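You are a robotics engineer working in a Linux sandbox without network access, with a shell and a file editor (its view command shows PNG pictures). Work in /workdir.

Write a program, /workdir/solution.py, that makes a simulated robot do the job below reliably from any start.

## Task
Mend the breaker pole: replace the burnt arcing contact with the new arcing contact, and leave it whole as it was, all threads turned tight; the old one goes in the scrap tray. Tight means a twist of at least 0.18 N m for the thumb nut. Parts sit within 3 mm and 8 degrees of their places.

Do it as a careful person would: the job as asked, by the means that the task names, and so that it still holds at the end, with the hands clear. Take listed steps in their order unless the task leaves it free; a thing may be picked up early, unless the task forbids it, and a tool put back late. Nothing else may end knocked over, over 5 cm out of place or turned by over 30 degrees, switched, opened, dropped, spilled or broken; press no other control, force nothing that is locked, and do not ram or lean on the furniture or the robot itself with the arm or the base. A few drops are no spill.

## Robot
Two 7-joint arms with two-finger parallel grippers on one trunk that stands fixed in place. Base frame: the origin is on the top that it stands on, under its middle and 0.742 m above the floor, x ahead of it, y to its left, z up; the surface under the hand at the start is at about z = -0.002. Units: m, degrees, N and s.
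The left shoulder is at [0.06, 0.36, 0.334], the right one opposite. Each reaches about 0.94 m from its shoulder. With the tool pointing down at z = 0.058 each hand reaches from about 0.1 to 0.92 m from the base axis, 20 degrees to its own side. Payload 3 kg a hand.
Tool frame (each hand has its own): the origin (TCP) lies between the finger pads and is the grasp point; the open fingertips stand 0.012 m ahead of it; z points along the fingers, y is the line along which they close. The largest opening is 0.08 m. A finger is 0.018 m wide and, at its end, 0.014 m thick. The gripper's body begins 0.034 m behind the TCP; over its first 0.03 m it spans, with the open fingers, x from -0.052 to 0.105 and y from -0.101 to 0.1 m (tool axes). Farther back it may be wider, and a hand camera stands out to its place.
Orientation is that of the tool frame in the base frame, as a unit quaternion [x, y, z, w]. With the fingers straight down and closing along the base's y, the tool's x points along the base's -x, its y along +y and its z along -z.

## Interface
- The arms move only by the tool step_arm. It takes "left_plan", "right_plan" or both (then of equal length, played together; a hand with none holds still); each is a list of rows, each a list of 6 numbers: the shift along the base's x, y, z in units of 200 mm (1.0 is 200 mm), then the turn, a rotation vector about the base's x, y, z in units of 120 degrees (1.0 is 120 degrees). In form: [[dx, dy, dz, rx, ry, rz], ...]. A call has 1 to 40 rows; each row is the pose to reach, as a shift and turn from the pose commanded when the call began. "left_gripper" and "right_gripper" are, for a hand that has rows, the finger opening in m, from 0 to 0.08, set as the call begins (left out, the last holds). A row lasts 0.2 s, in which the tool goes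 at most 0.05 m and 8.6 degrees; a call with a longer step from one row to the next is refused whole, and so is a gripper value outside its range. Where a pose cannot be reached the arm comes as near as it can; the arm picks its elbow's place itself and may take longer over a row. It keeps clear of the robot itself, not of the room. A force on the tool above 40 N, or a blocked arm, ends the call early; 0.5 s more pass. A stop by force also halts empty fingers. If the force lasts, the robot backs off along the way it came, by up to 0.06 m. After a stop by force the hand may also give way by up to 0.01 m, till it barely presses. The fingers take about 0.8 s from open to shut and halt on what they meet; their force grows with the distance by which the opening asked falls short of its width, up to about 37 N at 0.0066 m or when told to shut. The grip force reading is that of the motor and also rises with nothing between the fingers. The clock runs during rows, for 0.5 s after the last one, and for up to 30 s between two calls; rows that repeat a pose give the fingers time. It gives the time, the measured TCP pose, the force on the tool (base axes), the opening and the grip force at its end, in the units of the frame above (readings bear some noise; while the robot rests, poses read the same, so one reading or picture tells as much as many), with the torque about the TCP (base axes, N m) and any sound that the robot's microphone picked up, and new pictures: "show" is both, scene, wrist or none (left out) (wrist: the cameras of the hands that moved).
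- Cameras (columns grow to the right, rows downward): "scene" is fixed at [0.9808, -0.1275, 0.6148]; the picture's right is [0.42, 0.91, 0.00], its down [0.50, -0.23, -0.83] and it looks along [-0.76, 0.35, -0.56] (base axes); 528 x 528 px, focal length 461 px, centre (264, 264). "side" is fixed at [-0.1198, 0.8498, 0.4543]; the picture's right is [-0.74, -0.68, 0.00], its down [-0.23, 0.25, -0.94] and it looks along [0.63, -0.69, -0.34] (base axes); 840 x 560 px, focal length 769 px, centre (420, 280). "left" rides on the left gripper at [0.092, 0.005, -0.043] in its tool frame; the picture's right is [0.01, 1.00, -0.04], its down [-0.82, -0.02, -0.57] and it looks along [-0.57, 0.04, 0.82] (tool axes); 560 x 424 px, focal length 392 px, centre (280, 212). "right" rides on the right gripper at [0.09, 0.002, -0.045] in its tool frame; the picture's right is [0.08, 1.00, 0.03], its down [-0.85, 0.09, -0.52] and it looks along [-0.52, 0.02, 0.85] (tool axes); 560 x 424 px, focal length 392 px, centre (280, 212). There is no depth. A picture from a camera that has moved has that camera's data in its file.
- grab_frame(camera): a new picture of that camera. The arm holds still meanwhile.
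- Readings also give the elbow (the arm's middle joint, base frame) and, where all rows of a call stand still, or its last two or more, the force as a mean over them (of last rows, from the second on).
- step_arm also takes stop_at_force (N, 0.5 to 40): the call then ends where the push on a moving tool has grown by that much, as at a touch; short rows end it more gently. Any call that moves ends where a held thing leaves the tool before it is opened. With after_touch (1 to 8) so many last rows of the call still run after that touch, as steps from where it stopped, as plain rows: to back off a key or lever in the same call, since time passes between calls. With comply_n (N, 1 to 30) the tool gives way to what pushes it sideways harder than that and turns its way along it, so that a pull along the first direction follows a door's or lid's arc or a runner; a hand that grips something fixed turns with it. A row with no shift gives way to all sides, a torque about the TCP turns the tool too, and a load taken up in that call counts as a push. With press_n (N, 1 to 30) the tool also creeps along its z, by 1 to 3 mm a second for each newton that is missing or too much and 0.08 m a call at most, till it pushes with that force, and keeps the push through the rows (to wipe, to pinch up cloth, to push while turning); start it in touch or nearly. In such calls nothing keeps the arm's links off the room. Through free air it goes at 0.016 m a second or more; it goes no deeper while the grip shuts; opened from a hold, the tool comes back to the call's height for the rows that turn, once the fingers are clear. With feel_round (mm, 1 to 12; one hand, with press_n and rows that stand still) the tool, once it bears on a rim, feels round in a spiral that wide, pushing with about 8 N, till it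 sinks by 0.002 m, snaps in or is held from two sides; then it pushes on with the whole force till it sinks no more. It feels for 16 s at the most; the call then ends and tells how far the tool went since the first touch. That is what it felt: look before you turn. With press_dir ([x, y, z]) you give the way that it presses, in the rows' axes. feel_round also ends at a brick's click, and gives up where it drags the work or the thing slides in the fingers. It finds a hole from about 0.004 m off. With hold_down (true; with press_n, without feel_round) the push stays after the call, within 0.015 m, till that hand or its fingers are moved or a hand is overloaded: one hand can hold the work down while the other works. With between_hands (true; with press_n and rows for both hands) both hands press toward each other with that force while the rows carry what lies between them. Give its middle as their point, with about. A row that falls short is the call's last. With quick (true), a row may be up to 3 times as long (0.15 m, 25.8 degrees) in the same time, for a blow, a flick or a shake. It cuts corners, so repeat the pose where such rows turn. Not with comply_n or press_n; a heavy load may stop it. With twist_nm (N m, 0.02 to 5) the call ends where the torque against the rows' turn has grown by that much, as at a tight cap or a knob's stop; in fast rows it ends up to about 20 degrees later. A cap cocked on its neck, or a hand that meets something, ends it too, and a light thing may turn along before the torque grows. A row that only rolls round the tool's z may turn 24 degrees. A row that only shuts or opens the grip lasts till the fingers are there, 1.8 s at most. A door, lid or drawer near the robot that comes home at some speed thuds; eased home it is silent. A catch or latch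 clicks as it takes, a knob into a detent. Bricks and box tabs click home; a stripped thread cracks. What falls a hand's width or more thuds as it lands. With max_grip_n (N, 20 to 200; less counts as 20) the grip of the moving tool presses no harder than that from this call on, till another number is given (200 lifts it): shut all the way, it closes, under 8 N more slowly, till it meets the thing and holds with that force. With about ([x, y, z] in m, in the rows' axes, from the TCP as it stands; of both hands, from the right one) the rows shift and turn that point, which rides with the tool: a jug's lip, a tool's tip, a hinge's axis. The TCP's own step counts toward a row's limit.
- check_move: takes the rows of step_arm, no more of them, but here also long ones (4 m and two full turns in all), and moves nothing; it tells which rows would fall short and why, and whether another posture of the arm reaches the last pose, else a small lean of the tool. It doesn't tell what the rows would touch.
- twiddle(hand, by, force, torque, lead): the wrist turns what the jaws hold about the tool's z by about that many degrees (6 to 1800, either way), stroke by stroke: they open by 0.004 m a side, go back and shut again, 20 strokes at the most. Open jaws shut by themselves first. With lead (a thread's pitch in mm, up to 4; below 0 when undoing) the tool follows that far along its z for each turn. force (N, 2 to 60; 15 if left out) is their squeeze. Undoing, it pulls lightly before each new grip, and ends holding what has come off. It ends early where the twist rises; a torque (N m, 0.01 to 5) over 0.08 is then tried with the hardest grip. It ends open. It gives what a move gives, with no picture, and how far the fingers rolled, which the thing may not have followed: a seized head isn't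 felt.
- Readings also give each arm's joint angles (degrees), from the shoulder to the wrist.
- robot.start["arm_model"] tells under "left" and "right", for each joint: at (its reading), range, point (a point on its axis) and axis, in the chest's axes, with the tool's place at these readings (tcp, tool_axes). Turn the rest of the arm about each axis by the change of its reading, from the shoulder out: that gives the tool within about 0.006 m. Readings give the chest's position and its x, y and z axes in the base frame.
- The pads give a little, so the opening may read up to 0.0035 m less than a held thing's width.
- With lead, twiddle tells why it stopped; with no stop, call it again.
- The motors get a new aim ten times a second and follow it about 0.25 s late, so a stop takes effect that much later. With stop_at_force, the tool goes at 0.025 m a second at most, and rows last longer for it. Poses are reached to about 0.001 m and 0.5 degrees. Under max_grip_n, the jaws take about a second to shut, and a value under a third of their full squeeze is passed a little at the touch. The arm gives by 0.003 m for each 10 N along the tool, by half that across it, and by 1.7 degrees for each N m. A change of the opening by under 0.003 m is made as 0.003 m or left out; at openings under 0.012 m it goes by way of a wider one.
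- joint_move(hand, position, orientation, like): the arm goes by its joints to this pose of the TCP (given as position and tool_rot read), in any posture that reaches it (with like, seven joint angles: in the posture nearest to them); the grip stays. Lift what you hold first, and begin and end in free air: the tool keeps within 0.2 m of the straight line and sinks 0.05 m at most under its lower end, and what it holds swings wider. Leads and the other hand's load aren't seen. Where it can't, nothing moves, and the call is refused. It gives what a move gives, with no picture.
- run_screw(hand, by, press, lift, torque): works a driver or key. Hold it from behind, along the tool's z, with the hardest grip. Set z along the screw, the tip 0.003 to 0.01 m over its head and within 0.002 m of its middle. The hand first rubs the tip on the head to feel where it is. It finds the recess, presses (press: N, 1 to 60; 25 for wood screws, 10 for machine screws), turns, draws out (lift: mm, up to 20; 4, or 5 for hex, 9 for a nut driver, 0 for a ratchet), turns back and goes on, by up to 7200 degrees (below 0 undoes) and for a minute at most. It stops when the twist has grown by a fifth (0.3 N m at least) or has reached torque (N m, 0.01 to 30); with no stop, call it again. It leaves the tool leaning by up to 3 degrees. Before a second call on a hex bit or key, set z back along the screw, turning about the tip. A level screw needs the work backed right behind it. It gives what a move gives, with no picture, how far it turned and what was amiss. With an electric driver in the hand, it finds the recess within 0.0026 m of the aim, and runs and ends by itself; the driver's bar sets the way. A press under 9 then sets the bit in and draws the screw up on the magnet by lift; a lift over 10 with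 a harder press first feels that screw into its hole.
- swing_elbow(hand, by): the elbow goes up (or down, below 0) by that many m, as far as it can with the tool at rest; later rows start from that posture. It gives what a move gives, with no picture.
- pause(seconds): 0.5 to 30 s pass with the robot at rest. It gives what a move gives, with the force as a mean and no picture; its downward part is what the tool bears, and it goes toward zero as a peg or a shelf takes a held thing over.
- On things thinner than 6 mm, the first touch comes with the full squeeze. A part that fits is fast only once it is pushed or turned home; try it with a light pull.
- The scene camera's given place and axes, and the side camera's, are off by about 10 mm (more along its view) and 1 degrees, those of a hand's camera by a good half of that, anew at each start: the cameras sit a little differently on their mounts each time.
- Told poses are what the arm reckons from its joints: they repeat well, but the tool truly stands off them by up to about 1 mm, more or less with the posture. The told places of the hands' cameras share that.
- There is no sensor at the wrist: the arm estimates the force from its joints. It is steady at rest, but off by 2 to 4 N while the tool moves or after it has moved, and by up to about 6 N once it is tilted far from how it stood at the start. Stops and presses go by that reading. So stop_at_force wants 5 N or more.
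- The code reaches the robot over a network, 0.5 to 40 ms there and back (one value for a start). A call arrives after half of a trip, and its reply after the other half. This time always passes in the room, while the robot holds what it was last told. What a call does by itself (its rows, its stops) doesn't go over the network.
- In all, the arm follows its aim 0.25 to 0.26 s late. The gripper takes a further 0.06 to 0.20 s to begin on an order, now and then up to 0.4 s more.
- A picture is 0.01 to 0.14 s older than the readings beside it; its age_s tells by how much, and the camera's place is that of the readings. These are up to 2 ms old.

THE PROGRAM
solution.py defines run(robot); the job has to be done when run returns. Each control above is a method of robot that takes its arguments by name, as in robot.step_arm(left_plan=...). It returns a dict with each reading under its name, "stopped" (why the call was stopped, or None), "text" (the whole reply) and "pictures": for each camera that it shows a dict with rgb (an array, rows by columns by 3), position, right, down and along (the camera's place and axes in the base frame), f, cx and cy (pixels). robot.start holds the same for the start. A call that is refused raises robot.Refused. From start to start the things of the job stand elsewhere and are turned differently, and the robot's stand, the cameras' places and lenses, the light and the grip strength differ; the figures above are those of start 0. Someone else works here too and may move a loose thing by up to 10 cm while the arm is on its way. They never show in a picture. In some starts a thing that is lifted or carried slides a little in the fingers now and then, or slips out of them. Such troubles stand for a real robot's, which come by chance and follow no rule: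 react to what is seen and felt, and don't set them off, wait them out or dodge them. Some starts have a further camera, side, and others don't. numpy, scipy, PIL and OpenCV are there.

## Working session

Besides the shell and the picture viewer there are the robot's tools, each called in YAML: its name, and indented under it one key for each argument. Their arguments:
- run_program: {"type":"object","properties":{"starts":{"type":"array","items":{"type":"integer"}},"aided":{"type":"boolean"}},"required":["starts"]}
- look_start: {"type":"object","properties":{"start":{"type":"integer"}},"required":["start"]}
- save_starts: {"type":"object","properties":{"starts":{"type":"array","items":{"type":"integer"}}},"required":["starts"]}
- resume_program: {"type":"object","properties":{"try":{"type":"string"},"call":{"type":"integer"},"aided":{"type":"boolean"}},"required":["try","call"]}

Start 0 reads:
clock: 0.0
left_position: [0.4777, 0.4765, 0.3605]
left_tool_rot: [0.0, 1.0, 0.0, 0.0]
left_ft_force: [0.0, 0.0, 0.0]
left_wrist_torque: [0.0, 0.0, 0.0]
left_opening: 0.0802
left_grip_force: 0.2
left_joint angles: [-15.8, -21.0, 0.3, 136.5, 0.1, 64.5, -15.6]
left_elbow: [0.0249, 0.35, 0.6589]
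right_position: [0.5376, 0.0359, 0.3027]
right_tool_rot: [0.0, 1.0, 0.0, 0.0]
right_ft_force: [0.0, 0.0, 0.0]
right_wrist_torque: [0.0, 0.0, 0.0]
right_opening: 0.0802
right_grip_force: 0.1
right_joint angles: [34.4, 13.9, 5.8, 104.7, -1.6, 61.4, 40.7]
right_elbow: [0.1841, -0.265, 0.621]
chest position: [0.0002, -0.0001, 0.334]
chest axes: [[1.0, 0.0, 0.0], [0.0, 1.0, 0.0], [0.0, 0.0, 1.0]]
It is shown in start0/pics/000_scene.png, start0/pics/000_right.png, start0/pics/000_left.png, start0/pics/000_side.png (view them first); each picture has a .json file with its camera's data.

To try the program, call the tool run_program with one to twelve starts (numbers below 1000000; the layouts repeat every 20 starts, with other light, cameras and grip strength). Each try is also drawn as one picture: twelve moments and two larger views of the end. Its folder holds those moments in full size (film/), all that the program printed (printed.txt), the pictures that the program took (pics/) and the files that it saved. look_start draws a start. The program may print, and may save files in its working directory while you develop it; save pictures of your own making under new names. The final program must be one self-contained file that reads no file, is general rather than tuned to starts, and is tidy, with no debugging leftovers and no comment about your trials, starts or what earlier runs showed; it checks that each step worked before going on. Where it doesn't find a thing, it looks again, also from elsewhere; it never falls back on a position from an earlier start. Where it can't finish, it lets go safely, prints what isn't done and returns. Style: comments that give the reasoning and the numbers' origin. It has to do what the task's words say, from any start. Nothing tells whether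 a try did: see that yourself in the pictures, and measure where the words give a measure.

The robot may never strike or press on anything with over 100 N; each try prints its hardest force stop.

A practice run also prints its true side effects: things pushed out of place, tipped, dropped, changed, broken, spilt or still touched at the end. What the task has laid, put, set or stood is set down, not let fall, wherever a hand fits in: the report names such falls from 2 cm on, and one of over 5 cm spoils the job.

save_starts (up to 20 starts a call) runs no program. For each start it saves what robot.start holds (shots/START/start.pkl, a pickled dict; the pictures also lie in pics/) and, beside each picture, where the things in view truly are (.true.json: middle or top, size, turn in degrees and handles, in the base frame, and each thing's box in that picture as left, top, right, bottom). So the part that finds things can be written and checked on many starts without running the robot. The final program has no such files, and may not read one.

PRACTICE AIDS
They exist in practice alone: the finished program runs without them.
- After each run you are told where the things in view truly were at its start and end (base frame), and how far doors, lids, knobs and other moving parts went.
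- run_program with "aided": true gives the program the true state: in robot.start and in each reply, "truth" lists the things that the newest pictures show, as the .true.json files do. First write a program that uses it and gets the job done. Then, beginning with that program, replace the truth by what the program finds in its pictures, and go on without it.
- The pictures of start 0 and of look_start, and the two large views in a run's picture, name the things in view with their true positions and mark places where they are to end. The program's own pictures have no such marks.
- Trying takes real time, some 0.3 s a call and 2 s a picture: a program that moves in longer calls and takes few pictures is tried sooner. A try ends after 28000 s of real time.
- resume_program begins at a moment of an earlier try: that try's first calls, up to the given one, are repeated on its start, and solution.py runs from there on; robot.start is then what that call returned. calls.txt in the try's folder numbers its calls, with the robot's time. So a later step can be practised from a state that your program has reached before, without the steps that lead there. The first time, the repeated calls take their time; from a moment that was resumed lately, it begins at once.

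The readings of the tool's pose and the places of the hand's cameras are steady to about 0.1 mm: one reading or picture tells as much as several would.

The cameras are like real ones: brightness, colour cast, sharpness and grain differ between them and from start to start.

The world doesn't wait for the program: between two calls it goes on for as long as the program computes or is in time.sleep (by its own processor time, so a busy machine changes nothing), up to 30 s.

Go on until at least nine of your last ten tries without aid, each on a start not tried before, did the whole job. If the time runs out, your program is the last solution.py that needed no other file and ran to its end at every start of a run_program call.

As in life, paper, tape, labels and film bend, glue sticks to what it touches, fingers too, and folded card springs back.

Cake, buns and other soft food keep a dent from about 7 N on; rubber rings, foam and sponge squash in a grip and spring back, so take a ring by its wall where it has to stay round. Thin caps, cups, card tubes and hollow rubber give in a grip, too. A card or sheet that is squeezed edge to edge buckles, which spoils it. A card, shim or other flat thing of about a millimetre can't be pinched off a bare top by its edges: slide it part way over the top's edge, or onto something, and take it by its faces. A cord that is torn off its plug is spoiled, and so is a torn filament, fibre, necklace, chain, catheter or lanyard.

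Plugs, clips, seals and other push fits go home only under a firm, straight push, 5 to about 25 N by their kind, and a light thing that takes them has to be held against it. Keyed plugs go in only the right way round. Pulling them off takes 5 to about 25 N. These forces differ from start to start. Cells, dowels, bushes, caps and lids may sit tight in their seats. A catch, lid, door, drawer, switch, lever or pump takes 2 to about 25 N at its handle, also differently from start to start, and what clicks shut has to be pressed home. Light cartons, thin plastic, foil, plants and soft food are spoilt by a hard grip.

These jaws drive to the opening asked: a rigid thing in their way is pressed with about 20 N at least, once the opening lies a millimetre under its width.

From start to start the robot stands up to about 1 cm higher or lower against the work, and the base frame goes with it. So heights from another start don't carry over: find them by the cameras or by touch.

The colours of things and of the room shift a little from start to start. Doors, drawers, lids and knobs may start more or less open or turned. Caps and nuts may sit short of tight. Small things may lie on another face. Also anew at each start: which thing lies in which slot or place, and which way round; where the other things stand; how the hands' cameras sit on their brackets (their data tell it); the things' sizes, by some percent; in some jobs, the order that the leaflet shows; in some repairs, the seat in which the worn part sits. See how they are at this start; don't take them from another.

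```bash
cd /workdir; ls -laR . | head -50; cat start0/pics/*.json; nproc; python3 -V
```

```text
.:
total 16
drwxr-xr-x  4 agent agent 4096 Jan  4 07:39 .
drwxr-xr-x 22 root  root  4096 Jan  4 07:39 ..
drwxr-xr-x  2 agent agent 4096 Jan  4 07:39 pics
drwxr-xr-x  3 agent agent 4096 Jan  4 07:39 start0

./pics:
total 8
drwxr-xr-x 2 agent agent 4096 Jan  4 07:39 .
drwxr-xr-x 4 agent agent 4096 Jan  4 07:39 ..

./start0:
total 12
drwxr-xr-x 3 agent agent 4096 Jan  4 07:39 .
drwxr-xr-x 4 agent agent 4096 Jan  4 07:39 ..
drwxr-xr-x 2 agent agent 4096 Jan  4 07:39 pics

./start0/pics:
total 1664
drwxr-xr-x 2 agent agent   4096 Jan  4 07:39 .
drwxr-xr-x 3 agent agent   4096 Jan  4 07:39 ..
-rw-r--r-- 1 agent agent    199 Jan  1  1970 000_left.json
-rw-r--r-- 1 agent agent 325160 Jan  1  1970 000_left.png
-rw-r--r-- 1 agent agent    196 Jan  1  1970 000_right.json
-rw-r--r-- 1 agent agent 336831 Jan  1  1970 000_right.png
-rw-r--r-- 1 agent agent    198 Jan  1  1970 000_scene.json
-rw-r--r-- 1 agent agent 422424 Jan  1  1970 000_scene.png
-rw-r--r-- 1 agent agent    199 Jan  1  1970 000_side.json
-rw-r--r-- 1 agent agent 584220 Jan  1  1970 000_side.png
{"position": [0.3857, 0.4809, 0.4045], "right": [-0.0059, 0.9991, 0.0412], "down": [0.8213, -0.0186, 0.5702], "along": [0.5705, 0.0372, -0.8204], "f": 392.2, "cx": 280.0, "cy": 212.0, "age_s": 0.028}{"position": [0.4479, 0.0392, 0.3469], "right": [-0.0832, 0.996, -0.0319], "down": [0.85, 0.0877, 0.5195], "along": [0.5202, 0.0162, -0.8539], "f": 392.2, "cx": 280.0, "cy": 212.0, "age_s": 0.037}{"position": [0.9808, -0.1275, 0.6148], "right": [0.4182, 0.9084, 0.0], "down": [0.5044, -0.2322, -0.8317], "along": [-0.7555, 0.3478, -0.5552], "f": 460.8, "cx": 264.0, "cy": 264.0, "age_s": 0.037}{"position": [-0.1198, 0.8498, 0.4543], "right":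 [-0.7378, -0.675, 0.0], "down": [-0.2324, 0.2541, -0.9388], "along": [0.6337, -0.6927, -0.3443], "f": 769.3, "cx": 420.0, "cy": 280.0, "age_s": 0.027}2
Python 3.13.15
```

View /workdir/start0/pics/000_scene.png

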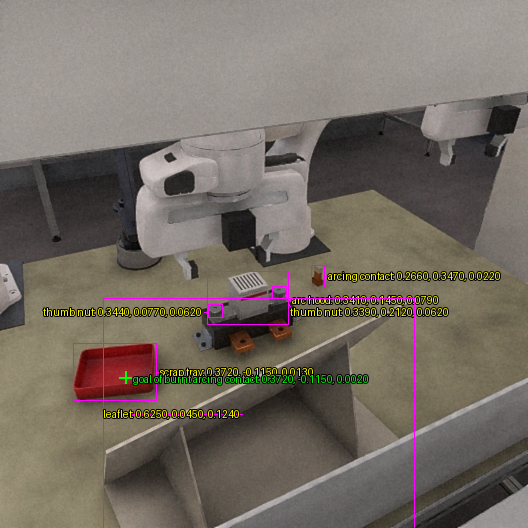

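View /workdir/start0/pics/000_right.png

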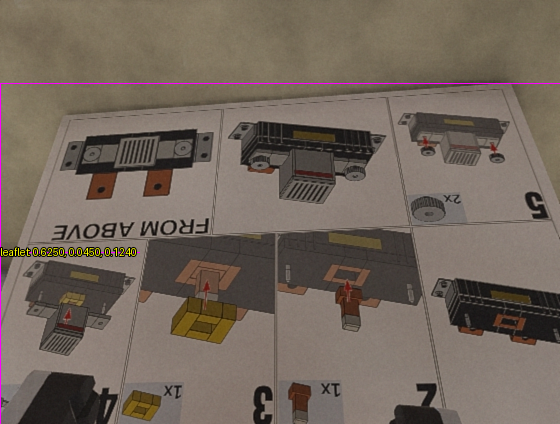

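View /workdir/start0/pics/000_left.png

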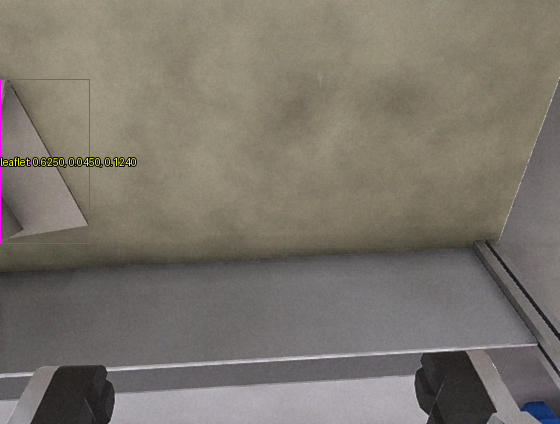

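View /workdir/start0/pics/000_side.png

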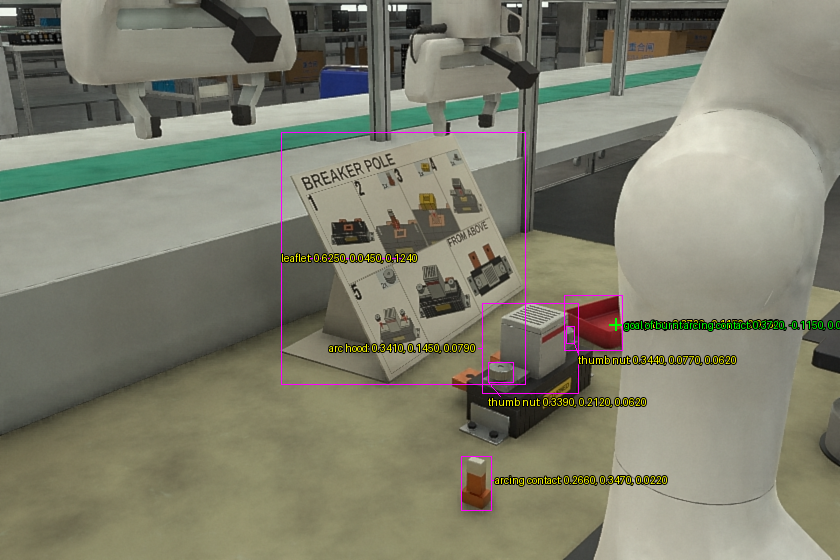

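save_starts:
  starts: [0,1,2,3,4,5,6,7,8,9,10,11,12,13,14,15,16,17,18,19]

```text
shots/0: start.pkl, pics/000_scene.true.json, pics/000_right.true.json, pics/000_left.true.json, pics/000_side.true.json
shots/1: start.pkl, pics/000_scene.true.json, pics/000_right.true.json, pics/000_left.true.json, pics/000_side.true.json
shots/2: start.pkl, pics/000_scene.true.json, pics/000_right.true.json, pics/000_left.true.json, pics/000_side.true.json
shots/3: start.pkl, pics/000_scene.true.json, pics/000_right.true.json, pics/000_left.true.json, pics/000_side.true.json
shots/4: start.pkl, pics/000_scene.true.json, pics/000_right.true.json, pics/000_left.true.json, pics/000_side.true.json
shots/5: start.pkl, pics/000_scene.true.json, pics/000_right.true.json, pics/000_left.true.json, pics/000_side.true.json
shots/6: start.pkl, pics/000_scene.true.json, pics/000_right.true.json, pics/000_left.true.json, pics/000_side.true.json
shots/7: start.pkl, pics/000_scene.true.json, pics/000_right.true.json, pics/000_left.true.json, pics/000_side.true.json
shots/8: start.pkl, pics/000_scene.true.json, pics/000_right.true.json, pics/000_left.true.json, pics/000_side.true.json
shots/9: start.pkl, pics/000_scene.true.json, pics/000_right.true.json, pics/000_left.true.json, pics/000_side.true.json
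shots/10: start.pkl, pics/000_scene.true.json, pics/000_right.true.json, pics/000_left.true.json, pics/000_side.true.json
shots/11: start.pkl, pics/000_scene.true.json, pics/000_right.true.json, pics/000_left.true.json, pics/000_side.true.json
shots/12: start.pkl, pics/000_scene.true.json, pics/000_right.true.json, pics/000_left.true.json, pics/000_side.true.json
shots/13: start.pkl, pics/000_scene.true.json, pics/000_right.true.json, pics/000_left.true.json, pics/000_side.true.json
shots/14: start.pkl, pics/000_scene.true.json, pics/000_right.true.json, pics/000_left.true.json, pics/000_side.true.json
shots/15: start.pkl, pics/000_scene.true.json, pics/000_right.true.json, pics/000_left.true.json, pics/000_side.true.json
shots/16: start.pkl, pics/000_scene.true.json, pics/000_right.true.json, pics/000_left.true.json, pics/000_side.true.json
shots/17: start.pkl, pics/000_scene.true.json, pics/000_right.true.json, pics/000_left.true.json, pics/000_side.true.json
shots/18: start.pkl, pics/000_scene.true.json, pics/000_right.true.json, pics/000_left.true.json, pics/000_side.true.json
shots/19: start.pkl, pics/000_scene.true.json, pics/000_right.true.json, pics/000_left.true.json, pics/000_side.true.json
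```

```bash
cd /workdir; ls shots/0/pics; cat shots/0/pics/*.true.json; python3 -c "
import pickle
d=pickle.load(open('shots/0/start.pkl','rb'))
for k,v in d.items():
    if k!='pictures': print(k,repr(v))
print({k:{a:(b if a!='rgb' else b.shape) for a,b in v.items()} for k,v in d['pictures'].items()})
"
```

```text
000_left.json
000_left.png
000_left.true.json
000_right.json
000_right.png
000_right.true.json
000_scene.json
000_scene.png
000_scene.true.json
000_side.json
000_side.png
000_side.true.json
{"time_s": 0.0, "things": [{"name": "arcing contact", "centre": [0.266, 0.347, 0.022], "size": [0.024, 0.016, 0.048], "yaw": 10.0, "tilt": 0, "foot_top_z": [-0.002, 0.045]}, {"name": "arc hood", "centre": [0.341, 0.145, 0.079], "size": [0.159, 0.054, 0.064], "yaw": -88.0, "tilt": 0, "foot_top_z": [0.047, 0.111]}, {"name": "thumb nut", "centre": [0.339, 0.212, 0.062], "size": [0.027, 0.027, 0.016], "yaw": -88.0, "tilt": 0, "foot_top_z": [0.054, 0.07]}, {"name": "thumb nut", "centre": [0.344, 0.077, 0.062], "size": [0.027, 0.027, 0.016], "yaw": -88.0, "tilt": 0, "foot_top_z": [0.054, 0.07]}, {"name": "pole scrap", "top": [0.372, -0.115, 0.002], "size": [0.121, 0.089], "yaw": -105.0}, {"name": "leaflet", "centre": [0.625, 0.045, 0.124], "size": [0.401, 0.184, 0.253], "yaw": -80.0, "tilt": 0, "foot_top_z": [-0.002, 0.251], "box": [0, 79, 89, 243]}, {"name": "scrap tray", "centre": [0.372, -0.115, 0.013], "size": [0.127, 0.094, 0.03], "yaw": -105.0, "tilt": 0, "foot_top_z": [-0.002, 0.028]}]}{"time_s": 0.0, "things": [{"name": "arcing contact", "centre": [0.266, 0.347, 0.022], "size": [0.024, 0.016, 0.048], "yaw": 10.0, "tilt": 0, "foot_top_z": [-0.002, 0.045]}, {"name": "arc hood", "centre": [0.341, 0.145, 0.079], "size": [0.159, 0.054, 0.064], "yaw": -88.0, "tilt": 0, "foot_top_z":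 [0.047, 0.111]}, {"name": "thumb nut", "centre": [0.339, 0.212, 0.062], "size": [0.027, 0.027, 0.016], "yaw": -88.0, "tilt": 0, "foot_top_z": [0.054, 0.07]}, {"name": "thumb nut", "centre": [0.344, 0.077, 0.062], "size": [0.027, 0.027, 0.016], "yaw": -88.0, "tilt": 0, "foot_top_z": [0.054, 0.07]}, {"name": "pole scrap", "top": [0.372, -0.115, 0.002], "size": [0.121, 0.089], "yaw": -105.0}, {"name": "leaflet", "centre": [0.625, 0.045, 0.124], "size": [0.401, 0.184, 0.253], "yaw": -80.0, "tilt": 0, "foot_top_z": [-0.002, 0.251], "box": [0, 83, 560, 424]}, {"name": "scrap tray", "centre": [0.372, -0.115, 0.013], "size": [0.127, 0.094, 0.03], "yaw": -105.0, "tilt": 0, "foot_top_z": [-0.002, 0.028]}]}{"time_s": 0.0, "things": [{"name": "arcing contact", "centre": [0.266, 0.347, 0.022], "size": [0.024, 0.016, 0.048], "yaw": 10.0, "tilt": 0, "foot_top_z": [-0.002, 0.045], "box": [311, 265, 324, 287]}, {"name": "arc hood", "centre": [0.341, 0.145, 0.079], "size": [0.159, 0.054, 0.064], "yaw": -88.0, "tilt": 0, "foot_top_z": [0.047, 0.111], "box": [207, 271, 288, 324]}, {"name": "thumb nut", "centre": [0.339, 0.212, 0.062], "size": [0.027, 0.027, 0.016], "yaw": -88.0, "tilt": 0, "foot_top_z": [0.054, 0.07], "box": [272, 286, 286, 298]}, {"name": "thumb nut", "centre": [0.344, 0.077, 0.062], "size": [0.027, 0.027, 0.016], "yaw": -88.0, "tilt": 0, "foot_top_z": [0.054, 0.07], "box": [208, 304, 222, 317]}, {"name": "pole scrap", "top": [0.372, -0.115, 0.002], "size": [0.121, 0.089], "yaw": -105.0}, {"name": "leaflet", "centre": [0.625, 0.045, 0.124], "size": [0.401, 0.184, 0.253], "yaw": -80.0, "tilt": 0, "foot_top_z": [-0.002, 0.251], "box": [103, 298, 414, 528]}, {"name": "scrap tray", "centre": [0.372, -0.115, 0.013], "size": [0.127, 0.094, 0.03], "yaw": -105.0, "tilt": 0, "foot_top_z":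 [-0.002, 0.028], "box": [73, 343, 156, 400]}]}{"time_s": 0.0, "things": [{"name": "arcing contact", "centre": [0.266, 0.347, 0.022], "size": [0.024, 0.016, 0.048], "yaw": 10.0, "tilt": 0, "foot_top_z": [-0.002, 0.045], "box": [461, 456, 491, 510]}, {"name": "arc hood", "centre": [0.341, 0.145, 0.079], "size": [0.159, 0.054, 0.064], "yaw": -88.0, "tilt": 0, "foot_top_z": [0.047, 0.111], "box": [482, 303, 578, 393]}, {"name": "thumb nut", "centre": [0.339, 0.212, 0.062], "size": [0.027, 0.027, 0.016], "yaw": -88.0, "tilt": 0, "foot_top_z": [0.054, 0.07], "box": [488, 362, 513, 382]}, {"name": "thumb nut", "centre": [0.344, 0.077, 0.062], "size": [0.027, 0.027, 0.016], "yaw": -88.0, "tilt": 0, "foot_top_z": [0.054, 0.07], "box": [566, 326, 574, 343]}, {"name": "pole scrap", "top": [0.372, -0.115, 0.002], "size": [0.121, 0.089], "yaw": -105.0}, {"name": "leaflet", "centre": [0.625, 0.045, 0.124], "size": [0.401, 0.184, 0.253], "yaw": -80.0, "tilt": 0, "foot_top_z": [-0.002, 0.251], "box": [281, 132, 525, 384]}, {"name": "scrap tray", "centre": [0.372, -0.115, 0.013], "size": [0.127, 0.094, 0.03], "yaw": -105.0, "tilt": 0, "foot_top_z": [-0.002, 0.028], "box": [564, 295, 622, 350]}]}stopped None
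text 'clock: 0.0\nleft_position: [0.4777, 0.4765, 0.3605]\nleft_tool_rot: [0.0, 1.0, 0.0, 0.0]\nleft_ft_force: [0.0, 0.0, 0.0]\nleft_wrist_torque: [0.0, 0.0, 0.0]\nleft_opening: 0.0802\nleft_grip_force: 0.2\nleft_joint angles: [-15.8, -21.0, 0.3, 136.5, 0.1, 64.5, -15.6]\nleft_elbow: [0.0249, 0.35, 0.6589]\nright_position: [0.5376, 0.0359, 0.3027]\nright_tool_rot: [0.0, 1.0, 0.0, 0.0]\nright_ft_force: [0.0, 0.0, 0.0]\nright_wrist_torque: [0.0, 0.0, 0.0]\nright_opening: 0.0802\nright_grip_force: 0.1\nright_joint angles: [34.4, 13.9, 5.8, 104.7, -1.6, 61.4, 40.7]\nright_elbow: [0.1841, -0.265, 0.621]\nchest position: [0.0002, -0.0001, 0.334]\nchest axes: [[1.0, 0.0, 0.0], [0.0, 1.0, 0.0], [0.0, 0.0, 1.0]]'
clock 0.0
left_position [0.4777, 0.4765, 0.3605]
left_tool_rot [0.0, 1.0, 0.0, 0.0]
left_ft_force [0.0, 0.0, 0.0]
left_wrist_torque [0.0, 0.0, 0.0]
left_opening 0.0802
left_grip_force 0.2
left_joint angles [-15.8, -21.0, 0.3, 136.5, 0.1, 64.5, -15.6]
left_elbow [0.0249, 0.35, 0.6589]
right_position [0.5376, 0.0359, 0.3027]
right_tool_rot [0.0, 1.0, 0.0, 0.0]
right_ft_force [0.0, 0.0, 0.0]
right_wrist_torque [0.0, 0.0, 0.0]
right_opening 0.0802
right_grip_force 0.1
right_joint angles [34.4, 13.9, 5.8, 104.7, -1.6, 61.4, 40.7]
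right_elbow [0.1841, -0.265, 0.621]
chest position [0.0002, -0.0001, 0.334]
chest axes [[1.0, 0.0, 0.0], [0.0, 1.0, 0.0], [0.0, 0.0, 1.0]]
arm_model {'left': {'at': [-15.84, -21.02, 0.25, 136.52, 0.11, 64.53, -15.63], 'range': [[-164.0, 164.0], [-99.0, 99.0], [-164.0, 164.0], [6.0, 174.0], [-164.0, 164.0], [-33.0, 179.0], [-209.0, 119.0]], 'point': [[0.06, 0.36, 0.0], [0.06, 0.36, 0.0], [-0.0491, 0.3291, 0.295], [0.0251, 0.3497, 0.3246], [0.3931, 0.4527, 0.2337], [0.3931, 0.4527, 0.2337], [0.4778, 0.4764, 0.1267]], 'axis': [[0.0, 0.0, -1.0], [-0.273, 0.962, 0.0], [0.3451, 0.0979, -0.9334], [-0.269, 0.9631, 0.0016], [-0.8691, -0.2435, 0.4305], [-0.2698, 0.9629, -0.0001], [0.0005, 0.0002, 1.0]], 'slides': [False, False, False, False, False, False, False], 'tcp': [0.4777, 0.4764, 0.0267], 'tool_axes': [[-1.0, -0.0004, 0.0005], [-0.0004, 1.0, -0.0002], [-0.0005, -0.0002, -1.0]]}, 'right': {'at': [34.38, 13.94, 5.76, 104.73, -1.6, 61.41, 40.7], 'range': [[-164.0, 164.0], [-99.0, 99.0], [-164.0, 164.0], [6.0, 174.0], [-164.0, 164.0], [-33.0, 179.0], [-209.0, 119.0]], 'point': [[0.06, -0.36, 0.0], [0.06, -0.36, 0.0], [0.1228, -0.317, 0.3067], [0.1839, -0.2652, 0.287], [0.4709, -0.0212, 0.1756], [0.4709, -0.0212, 0.1756], [0.5376, 0.0361, 0.0686]], 'axis': [[0.0, 0.0, 1.0], [-0.5646, 0.8254, 0.0], [0.1988, 0.136, 0.9706], [-0.6421, 0.7662, 0.0242], [0.6655, 0.5728, -0.4785], [-0.6525, 0.7578, -0.0004], [0.0002, -0.0003, -1.0]], 'slides': [False, False, False, False, False, False, False], 'tcp': [0.5376, 0.0361, -0.0314], 'tool_axes': [[-1.0, -0.0006, -0.0002], [-0.0006, 1.0, -0.0003], [0.0002, -0.0003, -1.0]]}}
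{'scene': {'position': array([ 0.9808, -0.1275,  0.6148]), 'right': array([0.4182, 0.9084, 0.    ]), 'down': array([ 0.5044, -0.2322, -0.8317]), 'along': array([-0.7555,  0.3478, -0.5552]), 'f': 460.8, 'cx': 264.0, 'cy': 264.0, 'age_s': 0.037, 'rgb': (528, 528, 3)}, 'right': {'position': array([0.4479, 0.0392, 0.3469]), 'right': array([-0.0832,  0.996 , -0.0319]), 'down': array([0.85  , 0.0877, 0.5195]), 'along': array([ 0.5202,  0.0162, -0.8539]), 'f': 392.2, 'cx': 280.0, 'cy': 212.0, 'age_s': 0.037, 'rgb': (424, 560, 3)}, 'left': {'position': array([0.3857, 0.4809, 0.4045]), 'right': array([-0.0059,  0.9991,  0.0412]), 'down': array([ 0.8213, -0.0186,  0.5702]), 'along': array([ 0.5705,  0.0372, -0.8204]), 'f': 392.2, 'cx': 280.0, 'cy': 212.0, 'age_s': 0.028, 'rgb': (424, 560, 3)}, 'side': {'position': array([-0.1198,  0.8498,  0.4543]), 'right': array([-0.7378, -0.675 ,  0.    ]), 'down': array([-0.2324,  0.2541, -0.9388]), 'along': array([ 0.6337, -0.6927, -0.3443]), 'f': 769.3, 'cx': 420.0, 'cy': 280.0, 'age_s': 0.027, 'rgb': (560, 840, 3)}}
```

```bash
cd /workdir; mkdir -p v; cat > mont.py <<'E'
import sys
from PIL import Image, ImageDraw
def mont(files,out,cols=4,scale=1.0,labels=None):
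    ims=[Image.open(f).convert('RGB') if isinstance(f,str) else Image.fromarray(f) for f in files]
    ims=[i.resize((int(i.width*scale),int(i.height*scale)),Image.LANCZOS) for i in ims]
    w=max(i.width for i in ims);h=max(i.height for i in ims)
    rows=(len(ims)+cols-1)//cols
    M=Image.new('RGB',(w*cols,h*rows))
    for k,i in enumerate(ims):
        d=ImageDraw.Draw(i); d.text((2,2),labels[k] if labels else (files[k][-30:] if isinstance(files[k],str) else str(k)),fill=(0,255,255))
        M.paste(i,((k%cols)*w,(k//cols)*h))
    M.save(out)
if __name__=='__main__':
    mont(sys.argv[4:],sys.argv[1],int(sys.argv[2]),float(sys.argv[3]))
E
python3 mont.py v/a.png 4 0.9 $(for i in $(seq 0 11); do echo shots/$i/pics/000_scene.png; done)
python3 mont.py v/b.png 4 0.9 $(for i in $(seq 12 19); do echo shots/$i/pics/000_scene.png; done)
python3 -c "
import pickle,json,glob
for s in range(20):
    d=pickle.load(open(f'shots/{s}/start.pkl','rb'))
    print(s,d['left_position'],d['right_position'],list(d['pictures']),d['pictures']['scene']['position'], d['chest position'])
"
```

```text
0 [0.4777, 0.4765, 0.3605] [0.5376, 0.0359, 0.3027] ['scene', 'right', 'left', 'side'] [ 0.9808 -0.1275  0.6148] [0.0002, -0.0001, 0.334]
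1 [0.5773, 0.1966, 0.3909] [0.5903, -0.3151, 0.3953] ['scene', 'right', 'left', 'side'] [ 0.2111 -0.6856  0.7857] [-0.0001, -0.0001, 0.3339]
2 [0.5677, 0.1195, 0.3558] [0.5898, -0.3237, 0.3851] ['scene', 'right', 'left', 'side'] [ 0.3928 -0.6427  0.8249] [0.0001, -0.0002, 0.3339]
3 [0.5963, 0.3272, 0.3681] [0.5354, -0.2238, 0.2962] ['scene', 'right', 'left', 'side'] [ 0.1187 -0.7094  0.6814] [-0.0, 0.0001, 0.3341]
4 [0.6183, 0.2837, 0.382] [0.5907, -0.1087, 0.3403] ['scene', 'right', 'left', 'side'] [-0.2061  0.2385  0.8772] [-0.0, 0.0001, 0.334]
5 [0.525, 0.209, 0.3686] [0.5786, -0.2541, 0.3396] ['scene', 'right', 'left', 'side'] [ 0.4412 -0.5822  0.7935] [-0.0001, -0.0001, 0.3342]
6 [0.6382, 0.2187, 0.3118] [0.4811, -0.2028, 0.3359] ['scene', 'right', 'left', 'side'] [ 0.5636 -0.7172  0.6671] [0.0002, -0.0001, 0.334]
7 [0.5117, 0.2276, 0.2992] [0.5625, -0.2832, 0.283] ['scene', 'right', 'left', 'side'] [0.1149 0.7262 0.7091] [-0.0001, -0.0001, 0.3341]
8 [0.4915, 0.1539, 0.3247] [0.4475, -0.2565, 0.3899] ['scene', 'right', 'left', 'side'] [0.0433 0.5314 0.6848] [-0.0001, -0.0, 0.334]
9 [0.5212, 0.3634, 0.3262] [0.624, -0.11, 0.4002] ['scene', 'right', 'left', 'side'] [ 0.555  -0.5142  0.8132] [0.0001, 0.0, 0.3341]
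10 [0.4903, 0.3165, 0.3701] [0.5616, -0.1417, 0.3414] ['scene', 'right', 'left', 'side'] [0.7113 0.1594 0.8912] [-0.0, -0.0001, 0.3341]
11 [0.6557, 0.1366, 0.2951] [0.5294, -0.38, 0.3708] ['scene', 'right', 'left', 'side'] [-0.1579  0.3186  0.7054] [0.0002, 0.0001, 0.334]
12 [0.4719, 0.4805, 0.2842] [0.5364, -0.0213, 0.3089] ['scene', 'right', 'left', 'side'] [-0.0939  0.6102  0.6868] [0.0, -0.0, 0.334]
13 [0.5544, 0.2741, 0.2828] [0.5564, -0.1915, 0.3607] ['scene', 'right', 'left', 'side'] [-0.099  -0.3069  0.8463] [0.0002, -0.0001, 0.3339]
14 [0.5672, 0.0701, 0.3419] [0.5567, -0.3807, 0.3499] ['scene', 'right', 'left', 'side'] [-0.1552  0.3187  0.7979] [0.0002, -0.0001, 0.3341]
15 [0.535, 0.1494, 0.3194] [0.459, -0.2943, 0.3326] ['scene', 'right', 'left', 'side'] [-0.1184  0.209   0.8343] [0.0001, -0.0001, 0.3339]
16 [0.4644, 0.4851, 0.2994] [0.6299, 0.0049, 0.3042] ['scene', 'right', 'left', 'side'] [0.0011 0.5953 0.8114] [-0.0001, -0.0, 0.3339]
17 [0.491, 0.4262, 0.3361] [0.4794, -0.0748, 0.3735] ['scene', 'right', 'left', 'side'] [-0.2086 -0.2147  0.8094] [-0.0, -0.0001, 0.334]
18 [0.4797, 0.2331, 0.3175] [0.667, -0.19, 0.3725] ['scene', 'right', 'left', 'side'] [-0.2537 -0.4019  1.1994] [0.0, -0.0001, 0.3337]
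19 [0.5471, 0.1202, 0.3344] [0.528, -0.2582, 0.3843] ['scene', 'right', 'left', 'side'] [ 0.2745 -0.5926  0.8049] [-0.0001, 0.0001, 0.3338]
```

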